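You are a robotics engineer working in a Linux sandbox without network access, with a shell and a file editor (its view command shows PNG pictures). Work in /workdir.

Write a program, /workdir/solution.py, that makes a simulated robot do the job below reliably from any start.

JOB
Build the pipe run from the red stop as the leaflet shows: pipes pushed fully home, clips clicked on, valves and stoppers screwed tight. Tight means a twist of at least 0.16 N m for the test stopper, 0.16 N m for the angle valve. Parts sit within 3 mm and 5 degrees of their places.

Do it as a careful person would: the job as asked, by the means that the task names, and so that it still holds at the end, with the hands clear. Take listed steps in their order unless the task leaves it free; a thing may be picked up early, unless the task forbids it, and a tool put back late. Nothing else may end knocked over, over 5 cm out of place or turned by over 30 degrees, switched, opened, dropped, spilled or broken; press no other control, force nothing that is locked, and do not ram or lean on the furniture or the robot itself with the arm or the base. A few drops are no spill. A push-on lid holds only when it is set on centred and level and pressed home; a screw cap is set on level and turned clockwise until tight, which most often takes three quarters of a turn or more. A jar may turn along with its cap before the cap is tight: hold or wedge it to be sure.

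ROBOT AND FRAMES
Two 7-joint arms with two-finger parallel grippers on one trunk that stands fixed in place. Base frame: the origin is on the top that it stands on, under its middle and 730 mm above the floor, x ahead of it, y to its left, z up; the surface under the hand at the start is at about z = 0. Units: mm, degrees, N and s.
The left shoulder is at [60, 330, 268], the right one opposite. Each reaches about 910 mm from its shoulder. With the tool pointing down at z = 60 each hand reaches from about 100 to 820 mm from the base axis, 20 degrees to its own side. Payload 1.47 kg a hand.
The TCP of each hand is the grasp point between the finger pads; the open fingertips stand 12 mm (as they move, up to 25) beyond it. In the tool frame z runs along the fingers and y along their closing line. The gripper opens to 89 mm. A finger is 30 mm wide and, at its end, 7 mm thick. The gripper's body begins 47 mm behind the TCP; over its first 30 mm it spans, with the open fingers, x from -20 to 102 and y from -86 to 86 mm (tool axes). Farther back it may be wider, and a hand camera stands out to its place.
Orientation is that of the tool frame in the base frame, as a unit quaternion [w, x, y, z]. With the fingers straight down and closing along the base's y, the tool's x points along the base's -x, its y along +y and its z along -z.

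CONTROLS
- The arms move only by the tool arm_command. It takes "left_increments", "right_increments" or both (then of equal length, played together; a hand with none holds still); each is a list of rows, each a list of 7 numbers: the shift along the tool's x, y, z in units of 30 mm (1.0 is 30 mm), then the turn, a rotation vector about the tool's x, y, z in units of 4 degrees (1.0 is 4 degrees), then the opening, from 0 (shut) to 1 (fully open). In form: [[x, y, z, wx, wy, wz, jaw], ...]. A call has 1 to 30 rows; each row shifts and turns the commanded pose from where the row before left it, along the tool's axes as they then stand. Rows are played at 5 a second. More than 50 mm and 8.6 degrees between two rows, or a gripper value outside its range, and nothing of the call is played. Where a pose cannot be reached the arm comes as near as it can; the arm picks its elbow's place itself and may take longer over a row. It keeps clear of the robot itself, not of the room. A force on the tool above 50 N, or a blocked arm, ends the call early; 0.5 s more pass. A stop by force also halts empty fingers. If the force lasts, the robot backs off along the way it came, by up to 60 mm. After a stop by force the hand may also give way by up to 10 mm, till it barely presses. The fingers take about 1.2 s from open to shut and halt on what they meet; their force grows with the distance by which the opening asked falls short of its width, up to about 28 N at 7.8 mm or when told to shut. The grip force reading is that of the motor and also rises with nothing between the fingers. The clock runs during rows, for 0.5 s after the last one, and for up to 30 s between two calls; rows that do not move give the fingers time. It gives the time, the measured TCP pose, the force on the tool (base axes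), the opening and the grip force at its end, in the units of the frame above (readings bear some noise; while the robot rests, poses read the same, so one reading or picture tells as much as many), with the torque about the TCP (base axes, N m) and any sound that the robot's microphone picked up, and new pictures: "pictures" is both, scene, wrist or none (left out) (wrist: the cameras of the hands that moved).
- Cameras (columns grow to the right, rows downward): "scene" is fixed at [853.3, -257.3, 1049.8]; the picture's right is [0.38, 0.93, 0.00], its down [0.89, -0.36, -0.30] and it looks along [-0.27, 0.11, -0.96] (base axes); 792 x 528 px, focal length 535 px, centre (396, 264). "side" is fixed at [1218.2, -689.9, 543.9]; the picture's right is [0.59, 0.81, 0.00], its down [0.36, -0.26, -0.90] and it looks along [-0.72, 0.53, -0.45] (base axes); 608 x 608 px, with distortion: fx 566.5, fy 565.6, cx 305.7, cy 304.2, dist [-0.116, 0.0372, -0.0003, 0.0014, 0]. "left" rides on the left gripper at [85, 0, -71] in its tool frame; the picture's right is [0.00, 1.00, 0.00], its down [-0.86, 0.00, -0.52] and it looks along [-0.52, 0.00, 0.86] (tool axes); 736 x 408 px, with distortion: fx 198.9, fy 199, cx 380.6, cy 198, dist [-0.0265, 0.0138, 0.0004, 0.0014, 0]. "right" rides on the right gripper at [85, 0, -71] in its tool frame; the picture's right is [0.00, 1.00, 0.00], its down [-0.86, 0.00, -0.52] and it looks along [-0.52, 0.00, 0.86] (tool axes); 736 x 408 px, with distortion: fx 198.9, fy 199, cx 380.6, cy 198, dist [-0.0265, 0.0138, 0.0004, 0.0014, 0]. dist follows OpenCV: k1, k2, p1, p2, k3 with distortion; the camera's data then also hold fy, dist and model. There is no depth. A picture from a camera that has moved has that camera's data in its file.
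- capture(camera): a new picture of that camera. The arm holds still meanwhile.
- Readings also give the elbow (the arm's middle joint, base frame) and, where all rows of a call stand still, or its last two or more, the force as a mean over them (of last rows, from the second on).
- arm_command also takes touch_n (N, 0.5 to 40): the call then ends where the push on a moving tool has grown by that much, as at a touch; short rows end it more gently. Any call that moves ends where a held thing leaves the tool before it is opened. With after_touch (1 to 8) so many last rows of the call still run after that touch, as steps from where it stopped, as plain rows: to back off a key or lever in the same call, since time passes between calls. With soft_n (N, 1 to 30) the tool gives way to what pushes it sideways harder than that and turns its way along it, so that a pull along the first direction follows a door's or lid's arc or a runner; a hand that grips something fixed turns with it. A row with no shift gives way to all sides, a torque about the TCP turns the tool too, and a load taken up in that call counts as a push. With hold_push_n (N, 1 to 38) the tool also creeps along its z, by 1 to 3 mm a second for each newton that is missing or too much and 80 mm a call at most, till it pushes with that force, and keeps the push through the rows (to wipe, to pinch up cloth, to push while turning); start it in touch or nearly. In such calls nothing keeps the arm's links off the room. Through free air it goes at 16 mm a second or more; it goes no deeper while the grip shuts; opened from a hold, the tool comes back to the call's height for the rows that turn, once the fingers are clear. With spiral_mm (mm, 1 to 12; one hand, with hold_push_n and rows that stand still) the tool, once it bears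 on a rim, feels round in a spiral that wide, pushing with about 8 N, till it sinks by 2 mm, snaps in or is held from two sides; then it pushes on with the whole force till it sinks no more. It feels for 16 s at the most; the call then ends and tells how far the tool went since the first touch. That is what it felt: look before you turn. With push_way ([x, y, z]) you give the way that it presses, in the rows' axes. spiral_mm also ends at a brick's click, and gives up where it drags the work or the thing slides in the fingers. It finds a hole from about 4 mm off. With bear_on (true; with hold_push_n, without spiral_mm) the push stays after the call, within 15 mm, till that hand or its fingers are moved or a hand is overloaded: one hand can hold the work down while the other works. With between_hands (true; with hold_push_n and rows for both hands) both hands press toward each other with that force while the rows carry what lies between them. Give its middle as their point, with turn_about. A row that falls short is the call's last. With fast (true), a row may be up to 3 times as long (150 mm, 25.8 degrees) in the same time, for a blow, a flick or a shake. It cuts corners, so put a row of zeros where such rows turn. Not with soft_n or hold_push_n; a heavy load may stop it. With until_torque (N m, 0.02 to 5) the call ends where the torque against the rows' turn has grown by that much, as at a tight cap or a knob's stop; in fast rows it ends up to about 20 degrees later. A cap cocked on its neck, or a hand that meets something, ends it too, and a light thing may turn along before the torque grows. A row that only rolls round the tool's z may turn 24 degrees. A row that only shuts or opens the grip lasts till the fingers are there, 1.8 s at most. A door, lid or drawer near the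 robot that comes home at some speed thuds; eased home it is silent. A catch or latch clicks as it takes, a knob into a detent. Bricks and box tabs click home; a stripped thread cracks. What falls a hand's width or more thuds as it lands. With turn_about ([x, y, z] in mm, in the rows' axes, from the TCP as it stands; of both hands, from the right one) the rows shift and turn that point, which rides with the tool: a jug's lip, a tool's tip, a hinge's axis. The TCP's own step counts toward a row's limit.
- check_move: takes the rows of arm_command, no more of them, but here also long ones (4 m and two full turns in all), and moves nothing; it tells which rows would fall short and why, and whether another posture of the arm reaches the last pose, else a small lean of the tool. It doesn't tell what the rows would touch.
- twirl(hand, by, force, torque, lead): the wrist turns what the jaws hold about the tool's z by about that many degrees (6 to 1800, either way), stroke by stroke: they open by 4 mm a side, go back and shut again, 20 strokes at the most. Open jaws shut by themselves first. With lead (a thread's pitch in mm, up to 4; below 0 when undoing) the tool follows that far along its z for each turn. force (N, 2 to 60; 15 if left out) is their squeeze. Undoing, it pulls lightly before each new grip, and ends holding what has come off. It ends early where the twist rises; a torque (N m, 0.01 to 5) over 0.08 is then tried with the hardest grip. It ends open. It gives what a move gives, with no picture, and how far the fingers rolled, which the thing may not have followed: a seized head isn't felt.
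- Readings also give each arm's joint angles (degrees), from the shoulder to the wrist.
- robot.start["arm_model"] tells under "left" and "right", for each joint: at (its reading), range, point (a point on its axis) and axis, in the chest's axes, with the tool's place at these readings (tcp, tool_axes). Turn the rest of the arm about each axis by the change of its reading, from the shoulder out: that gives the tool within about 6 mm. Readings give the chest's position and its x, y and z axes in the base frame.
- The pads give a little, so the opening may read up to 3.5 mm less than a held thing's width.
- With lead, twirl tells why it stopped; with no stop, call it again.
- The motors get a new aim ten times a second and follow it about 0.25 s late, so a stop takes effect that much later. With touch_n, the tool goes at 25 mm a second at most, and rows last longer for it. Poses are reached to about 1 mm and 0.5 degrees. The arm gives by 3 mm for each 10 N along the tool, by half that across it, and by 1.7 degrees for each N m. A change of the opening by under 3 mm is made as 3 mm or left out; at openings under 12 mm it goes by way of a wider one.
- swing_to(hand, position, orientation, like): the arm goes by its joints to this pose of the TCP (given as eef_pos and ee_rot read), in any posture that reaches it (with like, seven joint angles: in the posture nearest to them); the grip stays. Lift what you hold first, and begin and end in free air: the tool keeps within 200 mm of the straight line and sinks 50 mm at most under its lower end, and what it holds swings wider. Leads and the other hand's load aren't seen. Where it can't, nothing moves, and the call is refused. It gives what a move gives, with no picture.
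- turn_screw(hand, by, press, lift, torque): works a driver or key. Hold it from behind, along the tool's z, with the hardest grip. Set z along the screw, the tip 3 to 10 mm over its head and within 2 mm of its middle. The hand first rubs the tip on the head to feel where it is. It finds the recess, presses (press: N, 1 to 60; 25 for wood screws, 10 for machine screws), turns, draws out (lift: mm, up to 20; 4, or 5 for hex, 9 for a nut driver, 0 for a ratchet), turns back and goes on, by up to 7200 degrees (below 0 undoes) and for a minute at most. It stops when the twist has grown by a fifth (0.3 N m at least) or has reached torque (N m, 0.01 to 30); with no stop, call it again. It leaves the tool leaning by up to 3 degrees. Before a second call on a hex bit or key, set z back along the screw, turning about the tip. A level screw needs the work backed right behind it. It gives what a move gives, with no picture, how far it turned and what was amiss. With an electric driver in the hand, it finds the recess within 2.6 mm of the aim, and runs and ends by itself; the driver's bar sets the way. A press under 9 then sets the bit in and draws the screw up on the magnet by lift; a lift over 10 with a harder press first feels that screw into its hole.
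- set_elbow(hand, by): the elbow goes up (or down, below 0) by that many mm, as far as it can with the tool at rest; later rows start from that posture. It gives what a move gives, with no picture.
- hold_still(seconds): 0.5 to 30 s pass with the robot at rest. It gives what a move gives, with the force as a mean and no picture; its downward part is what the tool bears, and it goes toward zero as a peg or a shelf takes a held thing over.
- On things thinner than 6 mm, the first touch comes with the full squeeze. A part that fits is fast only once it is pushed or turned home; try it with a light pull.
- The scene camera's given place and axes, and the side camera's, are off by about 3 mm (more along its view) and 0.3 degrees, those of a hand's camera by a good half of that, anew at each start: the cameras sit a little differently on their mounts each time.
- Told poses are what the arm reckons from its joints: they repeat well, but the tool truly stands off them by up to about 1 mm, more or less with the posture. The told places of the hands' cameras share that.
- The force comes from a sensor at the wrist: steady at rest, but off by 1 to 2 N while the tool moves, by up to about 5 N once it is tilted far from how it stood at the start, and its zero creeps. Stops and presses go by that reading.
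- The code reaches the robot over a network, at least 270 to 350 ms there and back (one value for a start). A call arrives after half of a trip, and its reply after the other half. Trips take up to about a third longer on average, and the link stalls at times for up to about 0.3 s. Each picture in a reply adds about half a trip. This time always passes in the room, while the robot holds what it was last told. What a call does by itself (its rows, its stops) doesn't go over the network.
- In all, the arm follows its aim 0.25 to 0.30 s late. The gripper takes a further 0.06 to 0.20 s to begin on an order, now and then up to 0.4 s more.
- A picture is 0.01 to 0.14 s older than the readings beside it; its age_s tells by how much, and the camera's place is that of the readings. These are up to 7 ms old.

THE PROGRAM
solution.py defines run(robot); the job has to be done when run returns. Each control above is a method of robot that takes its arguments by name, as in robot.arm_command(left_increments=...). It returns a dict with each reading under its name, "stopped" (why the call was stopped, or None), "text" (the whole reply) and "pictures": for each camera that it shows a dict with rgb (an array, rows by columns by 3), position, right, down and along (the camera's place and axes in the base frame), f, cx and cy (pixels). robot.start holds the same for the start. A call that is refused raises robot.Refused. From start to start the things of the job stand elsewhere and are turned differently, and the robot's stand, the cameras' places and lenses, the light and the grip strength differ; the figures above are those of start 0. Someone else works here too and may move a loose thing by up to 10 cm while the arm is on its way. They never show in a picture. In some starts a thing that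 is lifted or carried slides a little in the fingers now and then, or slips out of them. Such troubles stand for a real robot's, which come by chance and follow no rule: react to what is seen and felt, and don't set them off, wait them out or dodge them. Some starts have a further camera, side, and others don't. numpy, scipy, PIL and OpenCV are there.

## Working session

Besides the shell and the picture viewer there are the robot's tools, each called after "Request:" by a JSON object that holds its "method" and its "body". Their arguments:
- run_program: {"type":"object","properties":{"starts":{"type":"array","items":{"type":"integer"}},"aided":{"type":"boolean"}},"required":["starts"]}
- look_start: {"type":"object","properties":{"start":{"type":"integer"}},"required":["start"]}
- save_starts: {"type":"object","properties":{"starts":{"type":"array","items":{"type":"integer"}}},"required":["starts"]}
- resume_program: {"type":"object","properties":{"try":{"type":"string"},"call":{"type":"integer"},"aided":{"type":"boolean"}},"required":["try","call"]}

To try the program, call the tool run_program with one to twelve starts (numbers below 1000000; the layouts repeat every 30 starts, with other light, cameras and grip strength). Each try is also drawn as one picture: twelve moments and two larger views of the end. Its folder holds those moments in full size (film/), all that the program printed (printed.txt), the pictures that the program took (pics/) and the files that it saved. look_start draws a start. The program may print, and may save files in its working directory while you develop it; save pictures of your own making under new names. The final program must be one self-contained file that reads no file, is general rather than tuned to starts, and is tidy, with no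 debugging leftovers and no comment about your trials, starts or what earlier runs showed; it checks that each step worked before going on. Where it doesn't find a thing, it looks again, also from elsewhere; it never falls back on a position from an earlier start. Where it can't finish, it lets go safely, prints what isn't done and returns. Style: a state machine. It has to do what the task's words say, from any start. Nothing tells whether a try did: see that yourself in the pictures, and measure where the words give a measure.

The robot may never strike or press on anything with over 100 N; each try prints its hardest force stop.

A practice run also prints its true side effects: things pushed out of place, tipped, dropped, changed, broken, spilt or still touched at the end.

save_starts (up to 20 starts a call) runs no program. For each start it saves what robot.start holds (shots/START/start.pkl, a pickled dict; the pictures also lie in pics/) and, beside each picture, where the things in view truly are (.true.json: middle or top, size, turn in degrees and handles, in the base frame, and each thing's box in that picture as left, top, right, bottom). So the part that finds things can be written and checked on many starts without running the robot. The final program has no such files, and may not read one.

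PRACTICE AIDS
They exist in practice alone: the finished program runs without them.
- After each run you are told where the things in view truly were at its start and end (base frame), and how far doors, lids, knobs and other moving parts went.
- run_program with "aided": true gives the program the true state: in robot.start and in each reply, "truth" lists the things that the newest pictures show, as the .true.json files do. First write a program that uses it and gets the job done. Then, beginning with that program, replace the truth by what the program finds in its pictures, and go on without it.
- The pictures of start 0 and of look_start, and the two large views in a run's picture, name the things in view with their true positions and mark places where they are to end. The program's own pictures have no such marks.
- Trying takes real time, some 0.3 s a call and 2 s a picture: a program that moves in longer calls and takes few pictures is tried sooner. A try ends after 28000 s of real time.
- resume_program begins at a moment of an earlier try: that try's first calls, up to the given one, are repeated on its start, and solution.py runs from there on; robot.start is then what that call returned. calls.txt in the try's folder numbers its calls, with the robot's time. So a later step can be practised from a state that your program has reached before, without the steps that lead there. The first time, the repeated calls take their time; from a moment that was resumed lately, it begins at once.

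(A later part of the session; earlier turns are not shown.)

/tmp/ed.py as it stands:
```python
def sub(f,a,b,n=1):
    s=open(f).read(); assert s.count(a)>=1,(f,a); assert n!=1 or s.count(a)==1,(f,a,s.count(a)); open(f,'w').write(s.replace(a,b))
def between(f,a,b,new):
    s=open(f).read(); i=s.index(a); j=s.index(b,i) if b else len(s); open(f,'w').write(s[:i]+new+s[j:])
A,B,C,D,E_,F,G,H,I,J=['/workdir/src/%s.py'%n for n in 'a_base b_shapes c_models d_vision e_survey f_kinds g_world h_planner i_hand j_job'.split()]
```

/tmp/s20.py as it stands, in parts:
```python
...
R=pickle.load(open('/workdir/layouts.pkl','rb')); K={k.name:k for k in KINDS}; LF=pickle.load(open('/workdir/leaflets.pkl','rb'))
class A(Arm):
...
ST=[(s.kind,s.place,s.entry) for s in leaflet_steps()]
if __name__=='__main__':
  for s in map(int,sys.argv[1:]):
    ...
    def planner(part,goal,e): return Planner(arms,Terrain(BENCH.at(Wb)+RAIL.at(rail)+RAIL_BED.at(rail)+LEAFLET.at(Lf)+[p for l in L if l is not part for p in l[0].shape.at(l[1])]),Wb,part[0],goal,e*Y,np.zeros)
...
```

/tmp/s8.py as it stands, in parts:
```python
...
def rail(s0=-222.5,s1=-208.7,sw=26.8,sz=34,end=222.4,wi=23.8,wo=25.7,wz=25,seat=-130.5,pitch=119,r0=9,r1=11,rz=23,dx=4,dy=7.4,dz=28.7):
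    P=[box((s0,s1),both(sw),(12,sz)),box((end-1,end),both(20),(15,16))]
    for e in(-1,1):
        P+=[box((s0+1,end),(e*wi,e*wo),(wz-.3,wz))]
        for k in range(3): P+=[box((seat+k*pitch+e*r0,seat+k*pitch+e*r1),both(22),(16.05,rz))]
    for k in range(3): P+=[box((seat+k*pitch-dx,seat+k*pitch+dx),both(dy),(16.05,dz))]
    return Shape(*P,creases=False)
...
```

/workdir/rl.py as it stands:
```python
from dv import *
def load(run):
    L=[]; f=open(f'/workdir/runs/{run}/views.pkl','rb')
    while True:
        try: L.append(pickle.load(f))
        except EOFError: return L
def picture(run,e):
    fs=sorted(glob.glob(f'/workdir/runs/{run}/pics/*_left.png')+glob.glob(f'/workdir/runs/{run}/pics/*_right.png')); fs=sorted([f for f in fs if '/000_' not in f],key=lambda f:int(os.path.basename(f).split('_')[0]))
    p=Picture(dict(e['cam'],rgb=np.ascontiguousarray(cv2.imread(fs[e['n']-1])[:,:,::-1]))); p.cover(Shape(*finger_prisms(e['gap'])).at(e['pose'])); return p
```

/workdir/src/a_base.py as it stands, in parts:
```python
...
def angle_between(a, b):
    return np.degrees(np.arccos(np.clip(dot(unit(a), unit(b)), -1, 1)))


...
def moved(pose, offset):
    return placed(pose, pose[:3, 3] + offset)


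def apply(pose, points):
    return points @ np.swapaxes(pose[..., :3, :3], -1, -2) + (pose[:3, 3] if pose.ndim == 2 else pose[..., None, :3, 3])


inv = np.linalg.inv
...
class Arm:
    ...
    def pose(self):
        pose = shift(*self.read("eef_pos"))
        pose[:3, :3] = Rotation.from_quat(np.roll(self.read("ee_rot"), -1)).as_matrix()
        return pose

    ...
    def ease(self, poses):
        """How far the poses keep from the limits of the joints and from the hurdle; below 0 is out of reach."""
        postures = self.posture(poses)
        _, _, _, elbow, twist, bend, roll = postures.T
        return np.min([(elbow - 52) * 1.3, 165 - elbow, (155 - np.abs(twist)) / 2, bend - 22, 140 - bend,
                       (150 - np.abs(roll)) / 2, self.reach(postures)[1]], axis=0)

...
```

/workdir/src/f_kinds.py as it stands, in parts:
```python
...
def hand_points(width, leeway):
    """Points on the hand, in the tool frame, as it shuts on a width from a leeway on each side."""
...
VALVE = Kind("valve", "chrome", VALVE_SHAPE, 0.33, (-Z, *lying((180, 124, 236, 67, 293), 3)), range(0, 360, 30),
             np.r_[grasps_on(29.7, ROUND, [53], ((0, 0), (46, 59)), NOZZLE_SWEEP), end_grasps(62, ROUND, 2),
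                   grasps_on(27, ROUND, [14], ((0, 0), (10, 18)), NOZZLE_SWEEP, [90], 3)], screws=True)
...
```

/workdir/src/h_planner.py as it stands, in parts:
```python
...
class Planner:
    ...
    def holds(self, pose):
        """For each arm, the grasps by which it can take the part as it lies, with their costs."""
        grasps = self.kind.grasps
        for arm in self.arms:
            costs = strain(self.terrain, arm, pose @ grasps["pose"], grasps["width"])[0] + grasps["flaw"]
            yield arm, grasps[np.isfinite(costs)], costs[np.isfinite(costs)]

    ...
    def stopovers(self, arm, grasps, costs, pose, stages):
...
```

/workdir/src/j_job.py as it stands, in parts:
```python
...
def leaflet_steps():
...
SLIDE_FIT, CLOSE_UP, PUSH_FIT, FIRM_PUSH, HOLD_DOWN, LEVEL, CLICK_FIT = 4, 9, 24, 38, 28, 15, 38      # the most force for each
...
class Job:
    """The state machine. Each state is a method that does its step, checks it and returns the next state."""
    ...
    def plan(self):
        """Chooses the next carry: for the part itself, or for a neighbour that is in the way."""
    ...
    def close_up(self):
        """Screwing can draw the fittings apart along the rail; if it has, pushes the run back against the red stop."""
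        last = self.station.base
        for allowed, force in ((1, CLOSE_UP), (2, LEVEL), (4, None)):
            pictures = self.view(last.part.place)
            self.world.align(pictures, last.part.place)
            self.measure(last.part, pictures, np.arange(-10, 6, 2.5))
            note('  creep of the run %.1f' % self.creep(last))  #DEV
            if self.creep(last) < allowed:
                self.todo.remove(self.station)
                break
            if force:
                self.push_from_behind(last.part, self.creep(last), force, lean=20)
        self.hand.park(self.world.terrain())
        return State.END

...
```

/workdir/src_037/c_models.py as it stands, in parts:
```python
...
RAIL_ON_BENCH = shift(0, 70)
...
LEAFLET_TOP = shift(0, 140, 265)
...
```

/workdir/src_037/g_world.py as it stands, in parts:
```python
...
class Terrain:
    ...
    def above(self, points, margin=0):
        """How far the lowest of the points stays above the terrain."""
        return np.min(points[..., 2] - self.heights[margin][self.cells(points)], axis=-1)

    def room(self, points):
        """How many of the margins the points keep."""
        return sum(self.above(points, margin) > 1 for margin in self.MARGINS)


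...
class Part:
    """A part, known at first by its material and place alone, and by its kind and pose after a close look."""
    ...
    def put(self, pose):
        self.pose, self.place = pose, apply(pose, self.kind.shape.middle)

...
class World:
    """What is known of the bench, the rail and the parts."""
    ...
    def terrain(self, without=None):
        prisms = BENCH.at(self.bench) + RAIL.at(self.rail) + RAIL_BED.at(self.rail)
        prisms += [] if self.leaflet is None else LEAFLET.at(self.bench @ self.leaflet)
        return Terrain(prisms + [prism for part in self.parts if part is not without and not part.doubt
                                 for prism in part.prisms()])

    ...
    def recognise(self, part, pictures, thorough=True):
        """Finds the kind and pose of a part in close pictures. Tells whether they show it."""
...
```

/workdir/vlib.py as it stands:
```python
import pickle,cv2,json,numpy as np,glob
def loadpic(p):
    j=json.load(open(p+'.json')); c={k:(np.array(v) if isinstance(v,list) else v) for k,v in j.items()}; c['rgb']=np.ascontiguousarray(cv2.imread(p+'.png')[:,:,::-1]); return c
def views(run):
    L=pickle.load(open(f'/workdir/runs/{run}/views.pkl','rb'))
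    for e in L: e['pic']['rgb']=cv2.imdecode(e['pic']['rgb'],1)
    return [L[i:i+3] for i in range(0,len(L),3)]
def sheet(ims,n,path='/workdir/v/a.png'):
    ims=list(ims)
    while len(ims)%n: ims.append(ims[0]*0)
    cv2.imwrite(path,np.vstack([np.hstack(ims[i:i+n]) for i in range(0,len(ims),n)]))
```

```bash
cd /workdir; cat src/a_base.py
```

```text
from dataclasses import dataclass, replace
from enum import Enum
from functools import cache
from itertools import product

import cv2
import numpy as np
from scipy.spatial.transform import Rotation

# ----------------------------------------------------------------- geometry
# Poses are 4 x 4 matrices in the base frame; units are mm, degrees and N.

X, Y, Z = np.eye(3)


def unit(v):
    return v / (np.linalg.norm(v, axis=-1, keepdims=True) + 1e-12)


def dot(a, b):
    return np.sum(a * b, axis=-1)


def bearing(v):
    return np.degrees(np.arctan2(v[..., 1], v[..., 0]))


def angle_between(a, b):
    return np.degrees(np.arccos(np.clip(dot(unit(a), unit(b)), -1, 1)))


def angle_about(axis, a, b):
    """The turn about an axis that takes direction a to direction b, both square to it."""
    return np.degrees(np.arctan2(dot(np.cross(a, b), axis), dot(a, b)))


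def between(a, b, radians):
    """Direction a, turned toward direction b, which is square to it."""
    return np.cos(radians)[..., None] * a + np.sin(radians)[..., None] * b


def slope(v):
    return np.arctan2(v[0], v[2])


def shift(x=0.0, y=0.0, z=0.0):
    pose = np.eye(4)
    pose[:3, 3] = x, y, z
    return pose


def spin(axis, degrees=1.0):
    """The turn about an axis through the origin; the axis's length scales the angle."""
    pose = np.eye(4)
    pose[:3, :3] = Rotation.from_rotvec(np.radians(degrees) * np.asarray(axis, float)).as_matrix()
    return pose


def turn_of(pose):
    return np.degrees(Rotation.from_matrix(pose[:3, :3]).as_rotvec())


def tipped(a, b):
    """The smallest turn that takes direction a to direction b."""
    return spin(unit(np.cross(a, b) + 1e-9 * Y), angle_between(a, b))


def placed(pose, position):
    pose = pose.copy()
    pose[:3, 3] = position
    return pose


def moved(pose, offset):
    return placed(pose, pose[:3, 3] + offset)


def apply(pose, points):
    return points @ np.swapaxes(pose[..., :3, :3], -1, -2) + (pose[:3, 3] if pose.ndim == 2 else pose[..., None, :3, 3])


inv = np.linalg.inv
DOWN = np.diag([1.0, -1, -1, 1])    # fingers down, hand camera toward +x


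def turns(axis, angles):
    poses = np.tile(np.eye(4), (len(angles), 1, 1))
    poses[:, :3, :3] = Rotation.from_rotvec(np.outer(np.radians(angles), axis)).as_matrix()
    return poses


def every(firsts, seconds):
    """Each of the first poses followed by each of the second."""
    return (np.asarray(firsts)[:, None] @ np.asarray(seconds)).reshape(-1, 4, 4)


def grid(xs, ys, step, z=0.0):
    """Level points at most a step apart, x growing with the columns and y with the rows."""
    x, y = np.meshgrid(*(np.linspace(low, high, int(np.ceil((high - low) / step)) + 1) for low, high in (xs, ys)))
    return np.dstack([x, y, np.full(x.shape, z)])


def line(start, end, step):
    """Poses from start (left out) to end, at most step mm and 8 degrees apart."""
    way, turn = end[:3, 3] - start[:3, 3], turn_of(inv(start) @ end)
    count = int(max(np.linalg.norm(way) / step, np.linalg.norm(turn) / 8)) + 1
    return [moved(start @ spin(turn, k / count), way * k / count) for k in range(1, count + 1)]


# --------------------------------------------------------------------- arms

FULL_GAP = 88.9
LEAFLET_HALF = 212


class Setback(Exception):
    """Something did not go as planned; the step is looked at afresh."""


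def fingertip(gap):
    """How far the fingertips stand beyond the TCP at an opening."""
    return np.sqrt(55 ** 2 - (gap / 2 - 9) ** 2) - 29.6


class Arm:
    """One arm: its reach, its commanded pose and its moves. The left arm is the right one's mirror image."""

    TO_ELBOW, TO_WRIST, TO_TOOL = np.array([(52.5, 0, 293), (-77.5, 0, 342.5), (-76, 0, 247)])
    # Balls (x, y, z, radius) that hold the shoulder's housing and the upper arm, and the elbow and the forearm.
    UPPER_BALLS = np.array([(0, 75, 0, 64), (0, 72, 40, 64), (0, 68, 75, 64), (0, 62, 110, 64), (0, 30, 160, 58), (0, 0, 220, 58)])
    FORE_BALLS = np.array([(0, 15, 0, 70), (-40, 10, 70, 58), (-77, 0, 140, 55), (-77, 0, 210, 55), (-77, 0, 280, 60)])

    def __init__(self, robot, name, readings):
        self.robot, self.name, self.readings = robot, name, readings
        self.shoulder = np.add(robot.start["chest position"], robot.start["arm_model"][name]["point"][0])
        self.side = np.sign(self.shoulder[1])
        self.mirror = np.diag([1, -self.side, 1, 1])
        self.hurdle = None      # the pose of a level edge that the arm has to reach over, x along it
        self.aim = self.pose()
        self.opening = min(self.gap(), FULL_GAP)
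        self.unloaded = self.read("contact_force")
        self.snaps = 0

    def read(self, what):
        return np.array(self.readings[f"{self.name}_{what}"], float)

    def pose(self):
        pose = shift(*self.read("eef_pos"))
        pose[:3, :3] = Rotation.from_quat(np.roll(self.read("ee_rot"), -1)).as_matrix()
        return pose

    def gap(self):
        return float(self.read("finger_gap"))

    def load(self):
        """The force on the tool, counted from when it last rested in free air."""
        return self.read("contact_force") - self.unloaded

    def posture(self, poses):
        """The joint angles for these tool poses, with the elbow up and the shoulder's housing turned back."""
        camera, _, along, place = np.moveaxis((self.mirror @ shift(*-self.shoulder) @ poses)[..., :3, :], -1, 0)
        upper, fore = np.linalg.norm([self.TO_ELBOW, self.TO_WRIST], axis=1)
        forearm = unit(place * (1, 1, 0))
        for _ in range(8):
            out = unit(forearm - dot(forearm, along)[..., None] * along)
            wrist = place - self.TO_TOOL[2] * along + self.TO_TOOL[0] * out
            span, heading = np.linalg.norm(wrist, axis=-1), np.radians(bearing(wrist))
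            lift = np.arccos(np.clip((upper ** 2 + span ** 2 - fore ** 2) / (2 * upper * span), -1, 1)) + slope(self.TO_ELBOW)
            first = heading + np.clip(0.3 - heading, 0.3 * lift, 0.6 * lift ** 2)
            ahead = between(X, Y, first)
            forward, up = dot(wrist, ahead), wrist[..., 2]
            second = np.arctan2(forward, up) - np.arccos(np.clip(span * np.cos(lift) / np.hypot(forward, up), -1, 1))
            arm = between(Z, ahead, second)
            bent = unit(wrist - dot(wrist, arm)[..., None] * arm)
            fourth = np.arctan2(dot(wrist, bent) - self.TO_ELBOW[0], dot(wrist, arm) - self.TO_ELBOW[2]) - slope(self.TO_WRIST)
            forearm = between(arm, bent, fourth)
        return np.stack([np.degrees(first), np.degrees(second), angle_about(arm, np.cross(Z, ahead), np.cross(arm, bent)),
                         np.degrees(fourth), angle_about(forearm, np.cross(arm, bent), np.cross(forearm, along)),
                         angle_between(forearm, along), angle_about(along, out, camera)], axis=-1)

    def reach(self, postures):
        """The tool's poses at these joint angles, and how far the arm then stays from the hurdle."""
        frame, frames = np.eye(4), []
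        offsets = 0 * X, 0 * X, 0 * X, self.TO_ELBOW, self.TO_WRIST, 0 * X, self.TO_TOOL
        for angles, axis, offset in zip(np.moveaxis(postures, -1, 0), (Z, Y, Z, Y, Z, Y, Z), offsets):
            frame = frame @ shift(*offset) @ turns(axis, angles)
            frames.append(shift(*self.shoulder) @ self.mirror @ frame)
        tools, room = frames[6] @ spin(Z, 180) @ self.mirror, np.full(len(postures), np.inf)
        for frame, balls in ((frames[1], self.UPPER_BALLS), (frames[3], self.FORE_BALLS)) * (self.hurdle is not None):
            x, y, z = np.moveaxis(apply(inv(self.hurdle) @ frame, balls[:, :3]), -1, 0)
            distances = np.linalg.norm([np.maximum(np.abs(x) - LEAFLET_HALF, 0), y, np.maximum(z, 0)], axis=0)
            room = np.minimum(room, (distances - balls[:, 3]).min(1))
        return tools, room

    def ease(self, poses):
        """How far the poses keep from the limits of the joints and from the hurdle; below 0 is out of reach."""
        postures = self.posture(poses)
        _, _, _, elbow, twist, bend, roll = postures.T
        return np.min([(elbow - 52) * 1.3, 165 - elbow, (155 - np.abs(twist)) / 2, bend - 22, 140 - bend,
                       (150 - np.abs(roll)) / 2, self.reach(postures)[1]], axis=0)

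    def call(self, control, **arguments):
        reply = getattr(self.robot, control)(**arguments)
        self.readings.update(reply)
        self.snaps += any(said.startswith("heard") and "snap" in said for said in reply["text"].splitlines())
        trace(self, control, arguments, reply)  #DEV
        return reply

    def play(self, poses, rest=0, **options):
        """Runs through the poses, then rests for some rows. Returns why it was stopped, or None."""
        rows = []
        for pose in list(poses) + [poses[-1] if len(poses) else self.aim] * rest:
            step = inv(self.aim) @ pose
            rows.append(np.r_[step[:3, 3] / 30, turn_of(step) / 4, self.opening / FULL_GAP].round(6).tolist())
            self.aim = pose
        for first in range(0, len(rows), 30):
            reply = self.call("arm_command", **{f"{self.name}_increments": rows[first:first + 30]}, **options)
            if reply["stopped"]:
                self.aim = self.pose()
                return reply["stopped"]
        return None

    def follow(self, poses, rest=0):
        stopped = self.play(poses, rest)
        if stopped:
            raise Setback(stopped)

    def jump(self, pose, posture):
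        """Goes quickly to a pose in a posture. Tells whether the arm found a way."""
        try:
            reply = self.call("swing_to", hand=self.name, position=pose[:3, 3].tolist(), like=posture.tolist(),
                              orientation=np.roll(Rotation.from_matrix(pose[:3, :3]).as_quat(), 1).tolist())
        except self.robot.Refused as refusal:  #DEV
            note('  ! refused', self.name, refusal, self.read("joint angles").round(), posture.round(), pose[:3, 3].round())  #DEV
            return False  #DEV
        except self.robot.Refused:
            return False
        self.aim = self.pose() if reply["stopped"] else pose
        if reply["stopped"]:
            raise Setback(reply["stopped"])
        return True

    def glide(self, pose, posture):
        """Goes the same way as a jump, but at a slow and even pace, so that nothing is flung if it slips."""
        start = self.read("joint angles")
        marks = [*self.reach(np.linspace(start, posture, int(np.abs(posture - start).max() / 15) + 2))[0][1:-1], pose]
        self.follow([step for leg in zip([self.aim, *marks], marks) for step in line(*leg, 20)])
        note('  glide off %.0f' % np.abs(self.read("joint angles") - posture).max(), (self.pose() - pose)[:3, 3].round()) if np.abs(self.read("joint angles") - posture).max() > 15 else 0  #DEV
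        if np.abs(self.read("joint angles") - posture).max() > 8:
            self.jump(pose, posture)

    def swing(self, pose, gently):
        """Goes to a pose by the joints, in legs, so that the elbow keeps its place."""
        start, end = self.read("joint angles"), self.posture(pose)
        postures = np.linspace(start, end, int(np.abs(end - start)[:6].max() / (25 if gently else 40)) + 2)[1:]
        for tool, posture in zip([*self.reach(postures)[0][:-1], pose], postures):
            if gently or not self.jump(tool, posture):
                self.glide(tool, posture)

    def move(self, pose, step=30, rest=0):
        self.follow(line(self.aim, pose, step), rest)

    def nudge(self, offset, step=30, rest=0):
        self.move(moved(self.aim, offset), step, rest)

    def grip(self, opening):
        self.opening = min(opening, FULL_GAP)
        self.follow([], rest=1)

    def tare(self):
        self.unloaded = self.read("contact_force")

    def settle(self, position):
        """Goes to a position close by and corrects what the joints' friction leaves."""
        for _ in range(4):
            error = position - self.pose()[:3, 3]
            if np.abs(error[:2]).max() < 0.4:
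                break
            self.nudge(0.9 * error, step=5, rest=1)

    def feel(self, offset, force, step):
        """Moves by the offset or until a touch. Tells whether there was one."""
        stopped = self.play(line(self.aim, moved(self.aim, offset), step), touch_n=force)
        if stopped and "force on the tool changed" not in stopped:
            raise Setback(stopped)
        return bool(stopped)

    def lower(self, pose, beyond=0.0, force=3.5):
        """Feels its way straight down to the pose or a little beyond. Returns how far above it the tool stops."""
        for _ in range(12):
            error = pose[:3, 3] - self.pose()[:3, 3]
            far = -error[2] > 12
            drop = min(-error[2] - 7, 35) if far else beyond - error[2]
            if drop < 0.6 or self.load()[2] > force or self.feel(np.r_[0.8 * error[:2], -drop], force, 3.5 if far else 1.3):
                break
        return self.pose()[2, 3] - pose[2, 3]

    def push(self, goal, way, force):
        """Goes along a way in small steps, giving way sideways, till the goal, the force or a snap is reached."""
        snaps = self.snaps
        for _ in range(70):
            pose, load = self.pose(), self.load()
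            error = (goal - pose)[:3, 3]
            if error @ way < 0.3 or -load @ way > force or self.snaps > snaps:
                break
            give = 0.25 * (load - Z) + 0.4 * error
            step = give + way * (min(1.5, force / 2, error @ way + 0.5) - give @ way)
            self.follow([moved(self.aim @ spin(turn_of(inv(pose) @ goal), 0.5), step)], rest=1)

    def press(self, force):
        self.push(moved(self.pose(), -15 * Z), -Z, force)

    def hemmed_in(self, way):
        """Whether the held part meets a wall close by, both along a way and against it."""
        home, walls = self.pose(), 0
        for side in both(way):
            self.push(moved(home, 4 * side), side, 2.2)
            walls += -self.load() @ side > 2.2
            note('  probe', (self.pose() - home)[:3, 3].round(1), self.load().round(1))  #DEV
            self.settle(home[:3, 3])
        return walls == 2

    def relax(self, resting=1.0):
        """Gives way to the load on the tool, all but a light downward push."""
        for _ in range(8):
            load = self.load()
            load[2] = max(load[2] - resting, min(load[2], 0))
            if np.linalg.norm(load) < 1.3:
                break
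            self.nudge(0.25 * load, step=3, rest=1)
```

```bash
cd /workdir; cat src/i_hand.py src/g_world.py src/dev.py; grep -n "hop valve" -A3 runs/037_start22/log.txt | head -60
```

```text
# -------------------------------------------------------------------- hands

FINGER_EDGES = Shape(*[box(xs, (side * 45.12, side * 45.13), zs)
                       for side in both(1) for xs, zs in (((-15.58, -15.57), (-22, 8)), ((-12, 11), (11.04, 11.05)))])
TALLEST_LOOSE = BOARD_TOP + RING_TOP


def clearance(terrain, tools, points):
    """How far points that ride on the tool stay above the terrain, and above anything that may have been put there."""
    points = apply(tools, points).reshape(-1, 3)
    return min(terrain.above(points, 8), points[:, 2].min() - TALLEST_LOOSE)


class Hand(Arm):
    """An arm with its camera. How the open fingers show in it tells where the camera truly sits."""

    CAMERA, ALONG = np.array([84.88, 0.06, -70.59]), unit(np.array([-0.5173, 0, 0.8558]))

    def __init__(self, robot, name, readings):
        super().__init__(robot, name, readings)
        self.parked = False
        self.cameras = []
        self.calibrate(robot.start["pictures"][name])

    def picture(self, data, tool, camera):
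        right, down, along = np.array([Y, np.cross(self.ALONG, Y), self.ALONG]) @ tool[:3, :3].T
        return Picture(dict(data, position=apply(tool, camera), right=right, down=down, along=along))

    def calibrate(self, data):
        picture = self.picture(data, np.eye(4), self.CAMERA)
        fingers = refine(FINGER_EDGES, np.eye(4), [picture], (3, 3, 3, 0, 0, 0), np.eye(4), (5, 4, 3, 2, 1.4, 1, 1))
        self.cameras.append(self.CAMERA - fingers[:3, 3])

    def look(self):
        data = self.robot.capture(camera=self.name)["pictures"][self.name]
        if self.gap() > FULL_GAP - 0.5:
            self.calibrate(data)
        picture = self.picture(data, self.pose(), np.median(self.cameras, axis=0))
        picture.cover(Shape(*finger_prisms(self.gap())).at(self.pose()))
        keep(self, data, picture)  #DEV
        return picture

    def outline(self, opening=None):
        """Points on the hand as it is, or as it opens further."""
        width = round(self.gap())
        return hand_points(width, max(0, (opening or 0) - width) / 2)

    def travel(self, terrain, pose, load=np.zeros((0, 3))):
        """Goes to a pose, rising on the way as far as it takes to keep the hand and its load clear of the terrain."""
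        self.aim, self.parked = self.pose(), False
        points, height = np.vstack([self.outline(), load]), min(self.aim[2, 3], pose[2, 3])
        for _ in range(25):
            over = np.array([moved(end, Z * max(0, height - end[2, 3])) for end in (self.aim, pose)])
            tools, room = self.reach(np.linspace(*self.posture(over), 60))
            missing = max(10 - clearance(terrain, tools, points), min(0, *room[[0, -1]]) - room.min())
            if missing < 1:
                break
            height += max(missing, 5)
        if height > self.aim[2, 3] + 1:
            self.move(over[0], 25)
        self.swing(over[1], gently=len(load) > 0)
        self.move(pose, 25, rest=1)
        error = inv(self.pose()) @ pose
        if np.linalg.norm(error[:3, 3]) > 5 or np.linalg.norm(turn_of(error)) > 2.5:
            raise Setback("the hand fell short of a pose")
        self.tare()

    def withdraw(self, terrain):
        """Rises straight up and opens wide."""
        rise = 12 - clearance(terrain, self.pose(), self.outline(FULL_GAP))
        self.nudge(Z * (max(rise, 0) + max(self.load()[2], 0) / 3), step=15)
        self.grip(FULL_GAP)

    def park(self, terrain):
        """Goes out of the other hand's way and the scene camera's view."""
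        if not self.parked:
            self.travel(terrain, placed(spin(Z, 40 * self.side) @ DOWN, (330, 540 * self.side, 330)))
            self.parked = True


# -------------------------------------------------------------------- world

class Terrain:
    """The height of what stands on the table, seen from above, as it is and widened by some margins."""

    CORNER, SIZE, MARGINS = np.array([100, -800]), (800, 1600), (2, 4, 8)

    def __init__(self, prisms):
        heights = np.zeros(self.SIZE, np.float32)
        for prism in prisms:
            low, high = self.cells(corners(prism).min(0) - 1), self.cells(corners(prism).max(0) + 2)
            window = heights[low[0]:high[0], low[1]:high[1]]
            cells = np.argwhere(window > -1) + low + self.CORNER
            tops = Shape(prism).exit(np.c_[cells, np.zeros(len(cells))], Z[None]) if len(cells) else window
            np.maximum(window, tops.reshape(window.shape), out=window)
        self.heights = {0: heights, **{margin: grown(heights, margin) for margin in self.MARGINS}}

    def cells(self, points):
        return tuple(np.clip(np.int32(points[..., k] - self.CORNER[k] + 0.5), 0, self.SIZE[k] - 1) for k in (0, 1))

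    def above(self, points, margin=0):
        """How far the lowest of the points stays above the terrain."""
        return np.min(points[..., 2] - self.heights[margin][self.cells(points)], axis=-1)

    def room(self, points):
        """How many of the margins the points keep."""
        return sum(self.above(points, margin) > 1 for margin in self.MARGINS)


def spread(count):
    """Directions spread evenly over the sphere."""
    height, angle = 1 - (2 * np.arange(count) + 1) / count, 2.4 * np.arange(count)
    return np.c_[np.sqrt(1 - height ** 2) * np.cos(angle), np.sqrt(1 - height ** 2) * np.sin(angle), height]


@dataclass(eq=False)
class Part:
    """A part, known at first by its material and place alone, and by its kind and pose after a close look."""
    material: str
    place: np.ndarray
    doubt: int = 0          # 1 for a faint spot, 2 where a close look found nothing
    kind: Kind = None
    pose: np.ndarray = None
    fresh: bool = False     # whether the pose was seen since the last upset
    fitted: bool = False

    def put(self, pose):
        self.pose, self.place = pose, apply(pose, self.kind.shape.middle)

    def distance(self, place):
        return np.linalg.norm((self.place - place)[:2])

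    def covers(self, place):
        """Whether a spot at this place may be this very part."""
        points = apply(self.pose, self.kind.shape.points) if self.kind is PIPE else self.place[None]
        return np.linalg.norm((points - place)[:, :2], axis=1).min() < (15 if self.kind is PIPE else 25)

    def prisms(self):
        if self.kind:
            return self.kind.shape.at(self.pose)
        return [rod(32, 0, 58 if self.material == "brass" else 44, shift(*self.place[:2]), 12)]


class World:
    """What is known of the bench, the rail and the parts."""

    def __init__(self):
        self.bench = self.rail = self.leaflet = None
        self.parts = []

    def loose(self):
        return [part for part in self.parts if not part.fitted and not part.doubt]

    def terrain(self, without=None):
        prisms = BENCH.at(self.bench) + RAIL.at(self.rail) + RAIL_BED.at(self.rail)
        prisms += [] if self.leaflet is None else LEAFLET.at(self.bench @ self.leaflet)
        return Terrain(prisms + [prism for part in self.parts if part is not without and not part.doubt
                                 for prism in part.prisms()])

    def spots(self, picture, seen):
        """Where each material shows in a picture that shows the bench at the pose seen."""
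        known = [*BENCH.prisms[1:], *RAIL.at(RAIL_ON_BENCH), *([] if self.leaflet is None else LEAFLET.at(self.leaflet))]
        known += [prism for part in self.parts if part.fitted for prism in part.kind.shape.at(inv(self.bench) @ part.pose)]
        return {material: [apply(self.bench, place) for place in places]
                for material, places in find_spots(picture, seen, known).items()}

    def add_spots(self, spots, wanted):
        """Takes in the spots that are new; of each material, as many as are wanted count as likely."""
        for material, places in spots.items():
            same = [part for part in self.parts if part.material == material and not part.fitted]
            places = [place for place in places if all(part.distance(place) > 10 for part in same if part.doubt == 2)]
            self.parts += [Part(material, place, int(rank >= wanted.count(material))) for rank, place in enumerate(places[:8])
                           if not any(part.covers(place) for part in same if part.doubt < 2)]

    def align(self, pictures, place, spans=(0,)):
        """Corrects the bench and the rail from pictures taken near a place, trying starts as far off as the spans."""
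        about, on_bench = placed(self.bench, place), inv(self.bench) @ self.rail
        starts = [self.bench @ shift(x, y) for x, y in product(spans, spans)]
        self.bench = locate(BENCH, starts, pictures, (2, 2, 0.4 * len(spans), 0.03, 0.03, 0.15), about)
        self.rail = self.bench @ on_bench
        if np.all(np.abs(apply(inv(self.rail), place)[:2]) < (240, 60)):
            starts = [self.rail @ shift(x) for x in (0, -1.5, 1.5, -3, 3)]
            self.rail = locate(RAIL, starts, pictures, (1, 1, 0.2, 0.02, 0.02, 0.1), about)

    def recognise(self, part, pictures, thorough=True):
        """Finds the kind and pose of a part in close pictures. Tells whether they show it."""
        ground, finds = Terrain(BOARD.at(self.bench)), []

        def weigh(kind, pose):
            pose = refine(kind.shape, pose, pictures)
            share, evidence = support(kind.shape, pose, pictures)
            sunk = max(0, -ground.above(apply(pose, kind.shape.points)) - 2.5)
            finds.append((evidence - 25 * sunk, share / kind.plain, kind, pose))

        if part.kind:
            weigh(part.kind, part.pose)
        for tumbled in (False, True)[:1 + thorough]:
            for kind in (kind for kind in KINDS if kind.material == part.material):
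                rests = [tipped(down, -Z) for down in (spread(70) if tumbled else kind.downs)]
                rotations = every(turns(Z, range(0, 360, 20 if tumbled else 15)), rests)
                for pose in search(kind.shape, rotations, part.place, pictures, *((24, 4) if tumbled else (6, 2))):
                    weigh(kind, refine(kind.shape, pose, pictures, reaches=(7, 5, 4)) if tumbled else pose)
            evidence, plain, kind, pose = max(finds, key=lambda find: find[0])
            if plain > 0.87:
                break
        note('  recognise', part.material, kind.name, 'plain %.2f ev %.0f' % (plain, evidence), 'tumbled' * tumbled, versus(kind, pose))  #DEV
        if plain < (0.65 if thorough else 0.8) or evidence < 40:
            return False
        part.kind, part.doubt, part.fresh = kind, 0, True
        part.put(kind.squared(pose))
        twice = [other for other in self.parts if other.distance(part.place) < 15
                 or other.material == part.material and not other.kind and part.covers(other.place)]
        self.parts = [other for other in self.parts if other is part or other.fitted or other not in twice]
        for picture in pictures:
            picture.cover(part.prisms())
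        return True


import pickle, time, builtins
np.set_printoptions(suppress=True, linewidth=250)
DEV = dict(truth=[], t=0, n=0, pics=[], t0=time.time())
def note(*a):
    with open('log.txt', 'a') as f: builtins.print(*a, *(['@%.0f/%.0f' % (DEV['t'], time.time() - DEV['t0'])] if a[0][0] != ' ' else []), file=f)
def extras(reply):
    return ' | '.join(l for l in reply['text'].split('\n') if not l.startswith(('left_', 'right_', 'chest', 'time_s', 'left joints', 'right joints', 'truth', 'hardest press', 'stops so far')))[:300]
def trace(arm, control, arguments, reply):
    DEV['t'] = reply['time_s']; x = extras(reply)
    with open('trace.txt', 'a') as f:
        builtins.print('%.1f' % reply['time_s'], arm.name[0], control[:5], len(arguments.get(arm.name + '_increments', [])), {k: v for k, v in arguments.items() if k in ('touch_n', 'hold_push_n')} or '', arm.pose()[:3, 3], 'F', arm.load().round(1), 'M', arm.read('moment'), 'gap', arm.gap(), 'J', arm.read('joint angles').round().astype(int), x[:120], file=f)
    if x and 'changed by as much' not in x and control != 'twirl' and 'spiral_mm' not in arguments: note('  !', arm.name, x, '@%.0f' % DEV['t'])
def keep(hand, data, picture):
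    DEV['n'] += 1
    with open('views.pkl', 'ab') as f:
        pickle.dump(dict(n=DEV['n'], t=DEV['t'], hand=hand.name, pose=hand.pose(), gap=hand.gap(), truth=DEV['truth'], cam={**{k: v for k, v in data.items() if k != 'rgb'}, 'position': picture.eye, 'right': picture.axes[0], 'down': picture.axes[1], 'along': picture.axes[2]}), f)
def versus(kind, pose):
    c = apply(pose, kind.shape.middle); T = [t for t in DEV['truth'] if kind.name in t['name'] and 'board' not in t['name'] and 'leaflet' not in t['name'] and (kind is not PIPE or 'copper' in t['name'])]
    if not T: return '#%d at %s tilt %.0f' % (DEV['n'], c.round(), angle_between(pose[:3, 2], Z))
    t = min(T, key=lambda t: np.linalg.norm(c - t['centre']))
    return '#%d at %s err %s tilt %.0f/%.0f' % (DEV['n'], c.round(), (c - t['centre']).round(1), angle_between(pose[:3, 2], Z), t['tilt'])
class Spy:
    def __init__(self, robot): self.robot = robot
    def __getattr__(self, name): return getattr(self.robot, name)
    def capture(self, camera):
        reply = self.robot.capture(camera=camera); DEV['truth'] = reply.get('truth', []); return reply
def run(robot):
    Job(Spy(robot)).run()
273:  hop valve right cost 24.6 final False width 30 lean 7 -> 5 [ 8. 14. 60.] to [ 621. -134.   26.]
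274-PICK valve on tee 1 @1552/2560
275-  hover plain 1.01 [-0.  -0.3 -0. ] leeway 6.0 #115 at [ 697. -323.   29.] err [1.2 0.1 4.4] tilt 87/87
276-  gap 29.6 [-0.1  0.  -0.1] 27.2
--
286:  hop valve right cost 24.3 final False width 30 lean 5 -> 8 [-8. 14. 60.] to [ 610. -132.   27.]
287-PICK valve on tee 1 @1607/2623
288-  hover plain 0.71 [-0.5 -0.1  0. ] leeway 6.0 #120 at [ 622. -103.   25.] err [0.5 0.3 0.1] tilt 88/87
289-  gap 29.6 [0.  0.4 0.3] 27.9
--
299:  hop valve right cost 24.2 final False width 62 lean 8 -> 8 [-6. 10. 31.] to [ 610. -132.   26.]
300-PICK valve on tee 1 @1659/2681
301-  hover plain 1.15 [ 0.3 -0.6 -0. ] leeway 6.0 #125 at [ 621. -102.   26.] err [ 0.6 -0.2  0.6] tilt 88/87
302-  gap 62.1 [0.1 0.  0.6] 27.1
--
312:  hop valve right cost 24.2 final False width 62 lean 8 -> 8 [-6. 10. 31.] to [ 609. -132.   26.]
313-PICK valve on tee 1 @1710/2741
314-  hover plain 1.07 [ 0.3 -0.5 -0. ] leeway 6.0 #130 at [ 620. -104.   25.] err [0.  0.5 0.2] tilt 88/87
315-  gap 62.1 [ 0.3 -0.3  0.4] 27.5
--
325:  hop valve right cost 24.2 final False width 62 lean 8 -> 8 [-6. 10. 31.] to [ 610. -132.   26.]
326-PICK valve on tee 1 @1759/2800
327-  hover plain 1.15 [ 0.4 -0.9 -0. ] leeway 6.0 #135 at [ 621. -103.   26.] err [ 0.1 -0.3  0.7] tilt 88/87
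328-  gap 62.1 [0.2 0.1 0.3] 27.2
--
338:  hop valve right cost 24.2 final False width 62 lean 7 -> 8 [-6. 10. 31.] to [ 610. -132.   27.]
339-PICK valve on tee 1 @1811/2859
340-  hover plain 1.08 [ 0.5 -0.7 -0. ] leeway 6.0 #140 at [ 622. -103.   26.] err [0.9 0.5 0.8] tilt 88/87
341-  gap 62.1 [ 0.2 -0.1  0.5] 27.5
--
351:  hop valve right cost 24.2 final False width 62 lean 7 -> 8 [-6. 10. 31.] to [ 610. -132.   26.]
352-PICK valve on tee 1 @1863/2918
353-  hover plain 1.05 [ 0.3 -0.8 -0. ] leeway 6.0 #145 at [ 620. -103.   26.] err [0.5 0.4 0.5] tilt 88/87
354-  gap 62.1 [ 0.3 -0.2  0.1] 27.7
--
364:  hop valve right cost 24.2 final False width 62 lean 8 -> 8 [-6. 10. 31.] to [ 610. -132.   27.]
365-PICK valve on tee 1 @1912/2974
366-  hover plain 1.06 [ 0.1 -0.6 -0. ] leeway 6.0 #150 at [ 621. -103.   26.] err [0.6 0.6 0.8] tilt 88/87
367-  gap 62.1 [-0.4 -0.1  0.4] 27.4
--
377:  hop valve right cost 24.2 final False width 62 lean 7 -> 8 [-6. 10. 31.] to [ 610. -132.   26.]
378-PICK valve on tee 1 @1960/3040
379-  hover plain 1.06 [ 0.6 -0.9 -0. ] leeway 6.0 #155 at [ 621. -103.   26.] err [0.5 0.1 0.7] tilt 88/87
380-  gap 62.1 [0.4 0.  0.4] 27.7
--
390:  hop valve right cost 24.2 final False width 62 lean 8 -> 8 [-6. 10. 31.] to [ 610. -132.   26.]
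391-PICK valve on tee 1 @2011/3108
392-  hover plain 1.06 [ 0.2 -0.5 -0. ] leeway 6.0 #160 at [ 621. -103.   26.] err [0.2 0.6 0.8] tilt 88/87
393-  gap 62.1 [-0.1 -0.3  0.4] 27.2
--
403:  hop valve right cost 24.2 final False width 62 lean 8 -> 8 [-6. 10. 31.] to [ 610. -132.   27.]
404-PICK valve on tee 1 @2063/3167
405-  hover plain 1.14 [ 0.1 -0.5 -0. ] leeway 6.0 #165 at [ 621. -103.   25.] err [ 0.3 -0.   0.5] tilt 88/87
406-  gap 62.1 [ 0.4 -0.2  0.4] 26.5
--
416:  hop valve right cost 24.2 final False width 62 lean 8 -> 8 [-6. 10. 31.] to [ 610. -132.   26.]
417-PICK valve on tee 1 @2114/3222
418-  hover plain 1.03 [-0.1 -0.6 -0. ] leeway 6.0 #170 at [ 621. -103.   26.] err [ 0.1 -0.2  0.6] tilt 88/87
419-  gap 62.1 [-0.4  0.   0.6] 27.7
--
```

```bash
cd /workdir; export OMP_NUM_THREADS=1 OPENBLAS_NUM_THREADS=1; python - <<'E'
import sys; sys.path.insert(0,'/tmp')
from ed import *
sub(J,"((1, CLOSE_UP), (2, LEVEL), (4, None))","((1.5, CLOSE_UP), (3, LEVEL), (4.5, None))")
E
./mk; cat dv.py | head -20; cat > /tmp/t22.py <<'E'
import sys; sys.path.insert(0,'/workdir'); sys.path.insert(0,'/tmp')
from s20 import *
from rl import *
run='037_start22'; V=load(run); pics=[picture(run,e) for e in V if e['n'] in (127,128,129)]
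Wb,L,Lf=R[22]; Wb=moved(Wb,np.array([1,-2,0])); Lf=LF.get(22,Lf)
w=World(); w.bench=Wb; w.rail=Wb@RAIL_ON_BENCH; w.leaflet=inv(Wb)@Lf
for a in arms: a.hurdle=Lf@LEAFLET_TOP; a.parked=True
p=Part('chrome',np.array([620,-104,25.])); w.parts=[p]; print(w.recognise(p,pics),p.pose.round(2))
j=Job.__new__(Job); j.world=w; j.hands=arms; j.stations=leaflet_steps(); j.todo=j.stations[10:]; j.random=np.random.default_rng(0); j.part=p
for s in j.stations[:10]: s.part=Part('x',0*X,kind=s.kind); s.part.put(w.rail@s.place); s.part.fitted=True; w.parts.append(s.part)
pl=j.planner(p)
def lean(g): return angle_between(g['pose'][...,:3,2],-Z).round()
if __name__=='__main__':
  print(Wb.round(1), len(pl.stages[0]), [len(s) for s in pl.stages])
  for a,g,c in pl.holds(p.pose):
    print(a.name,len(g),sorted(set(zip(g['width'],lean(g)))))
    for l in np.unique(lean(g)):
        k=lean(g)==l
        hs=pl.stopovers(a,g[k],c[k],p.pose,pl.stages[0]); print('  ',l,k.sum(),c[k].min().round(1),len(hs),[(round(h.cost,1),h.target[:2,3].round()) for h in sorted(hs,key=lambda h:h.cost)[:3]])
  t=time.time(); h=pl.plan(p.pose); print(h.cost,h.target.round(2), time.time()-t)
  for a,g,c in pl.holds(h.target):
    print(a.name,len(g),sorted(set(zip(g['width'],lean(g)))))
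E
python /tmp/t22.py
```

```text
import sys,os
def build(*mods):
    g={'__name__':'dv'}
    exec(''.join(open(f'/workdir/src/{m}.py').read() for m in mods),g); return g
globals().update(build('a_base','b_shapes','c_models','d_vision','e_survey','f_kinds','g_world','h_planner','i_hand','j_job','dev'))
from vlib import *
def draw(p,items,ctr=None,sc=4,half=50,dots=True):
    if ctr is None: ctr=apply(items[0][1],items[0][0].middle)
    m=p.project(np.array(ctr,float))
    A=np.array([[sc,0,sc*(half-m[0]+.5)-.5],[0,sc,sc*(half-m[1]+.5)-.5]])
    im=cv2.warpAffine(p.rgb[:,:,::-1],A,(int(2*half*sc),int(2*half*sc)),flags=cv2.INTER_CUBIC)
    for shape,pose in items if dots else []:
        P,_,d,f,w=p.match(shape,pose,0.8)
        for q,ff,ww in zip((p.project(P)-m+half)*sc-.5,f,w):
            if ww>0.05 and np.abs(q).max()<3000: cv2.circle(im,(int(q[0]*16),int(q[1]*16)),int(10+sc*2),(0,255,0) if ff>.3 else (255,0,255),-1,cv2.LINE_AA,4)
    return im
from scipy.spatial import cKDTree
def fitdims(fn,q,samples,slack,iters=6,zero_mean=None,prior=2.0,reaches=(2,1.4,1,1,.8,.8),about=None):
    """samples: list of [pose, pictures]; q dict of dims"""
    names=list(q); q={k:v+0.013*np.sin(i*1.7+1) for i,(k,v) in enumerate(q.items())}; slack=np.array(slack,float)
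True [[  -0.82   -0.36    0.45  608.71]
 [   0.43    0.16    0.89 -132.36]
 [  -0.39    0.92    0.03   25.48]
 [   0.      0.      0.      1.  ]]
[[  0.  -1.   0. 536.]
 [  1.   0.   0.  28.]
 [  0.   0.   1.   0.]
 [  0.   0.   0.   1.]] 72 [72, 1137, 1139, 1138, 1111, 1108]
left 40 [(np.float64(27.0), np.float64(90.0)), (np.float64(29.7), np.float64(90.0)), (np.float64(62.0), np.float64(90.0))]
   90.0 40 3.6 0 []
right 111 [(np.float64(27.0), np.float64(90.0)), (np.float64(29.7), np.float64(90.0)), (np.float64(62.0), np.float64(90.0))]
   90.0 111 3.3 0 []
24.433234918363432 [[  -0.81   -0.37    0.45  609.9 ]
 [   0.44    0.13    0.89 -132.38]
 [  -0.39    0.92    0.05   25.79]
 [   0.      0.      0.      1.  ]] 3.3652114868164062
left 39 [(np.float64(27.0), np.float64(90.0)), (np.float64(29.7), np.float64(70.0)), (np.float64(29.7), np.float64(90.0)), (np.float64(62.0), np.float64(90.0))]
right 84 [(np.float64(27.0), np.float64(90.0)), (np.float64(29.7), np.float64(70.0)), (np.float64(29.7), np.float64(90.0)), (np.float64(62.0), np.float64(90.0))]
```

```bash
cd /workdir; export OMP_NUM_THREADS=1 OPENBLAS_NUM_THREADS=1; cat > /tmp/t22b.py <<'E'
from t22 import *
G=VALVE.grasps; G=G[G['width']==29.7]
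for l in np.unique(lean(G)):
    g=G[lean(G)==l]; T=p.pose@g['pose']
    up=(angle_between(T[:,:3,2],-Z)<73)&(np.abs(T[:,2,1])<.18)
    T=T[up]
    if not len(T): print(l,len(g)); continue
    P=apply(T,hand_points(29.7,3))
    print(l,len(g),up.sum(),[(a.ease(T)>0).sum() for a in arms],(pl.terrain.room(P)>0).sum(), pl.terrain.above(P,2).max().round(1), (P[...,2].min(1)-12).max().round(1), np.unique(g['flaw'].round(1)))
E
cd /tmp; python t22b.py
```

```text
True [[  -0.82   -0.36    0.45  608.71]
 [   0.43    0.16    0.89 -132.36]
 [  -0.39    0.92    0.03   25.48]
 [   0.      0.      0.      1.  ]]
0.0 432
15.0 336
30.0 144 12 [np.int64(0), np.int64(0)] 0 -3.7 -3.8 [2.1 2.6 3. ]
45.0 144 12 [np.int64(6), np.int64(0)] 0 -2.3 -2.4 [2.1 2.6 3. ]
60.0 144 12 [np.int64(6), np.int64(0)] 0 -3.3 -3.4 [2.7 2.8]
70.0 144 12 [np.int64(6), np.int64(6)] 0 -0.2 -0.3 [2.7 2.8]
90.0 144 12 [np.int64(6), np.int64(12)] 8 6.2 6.1 [2.7 2.9]
```

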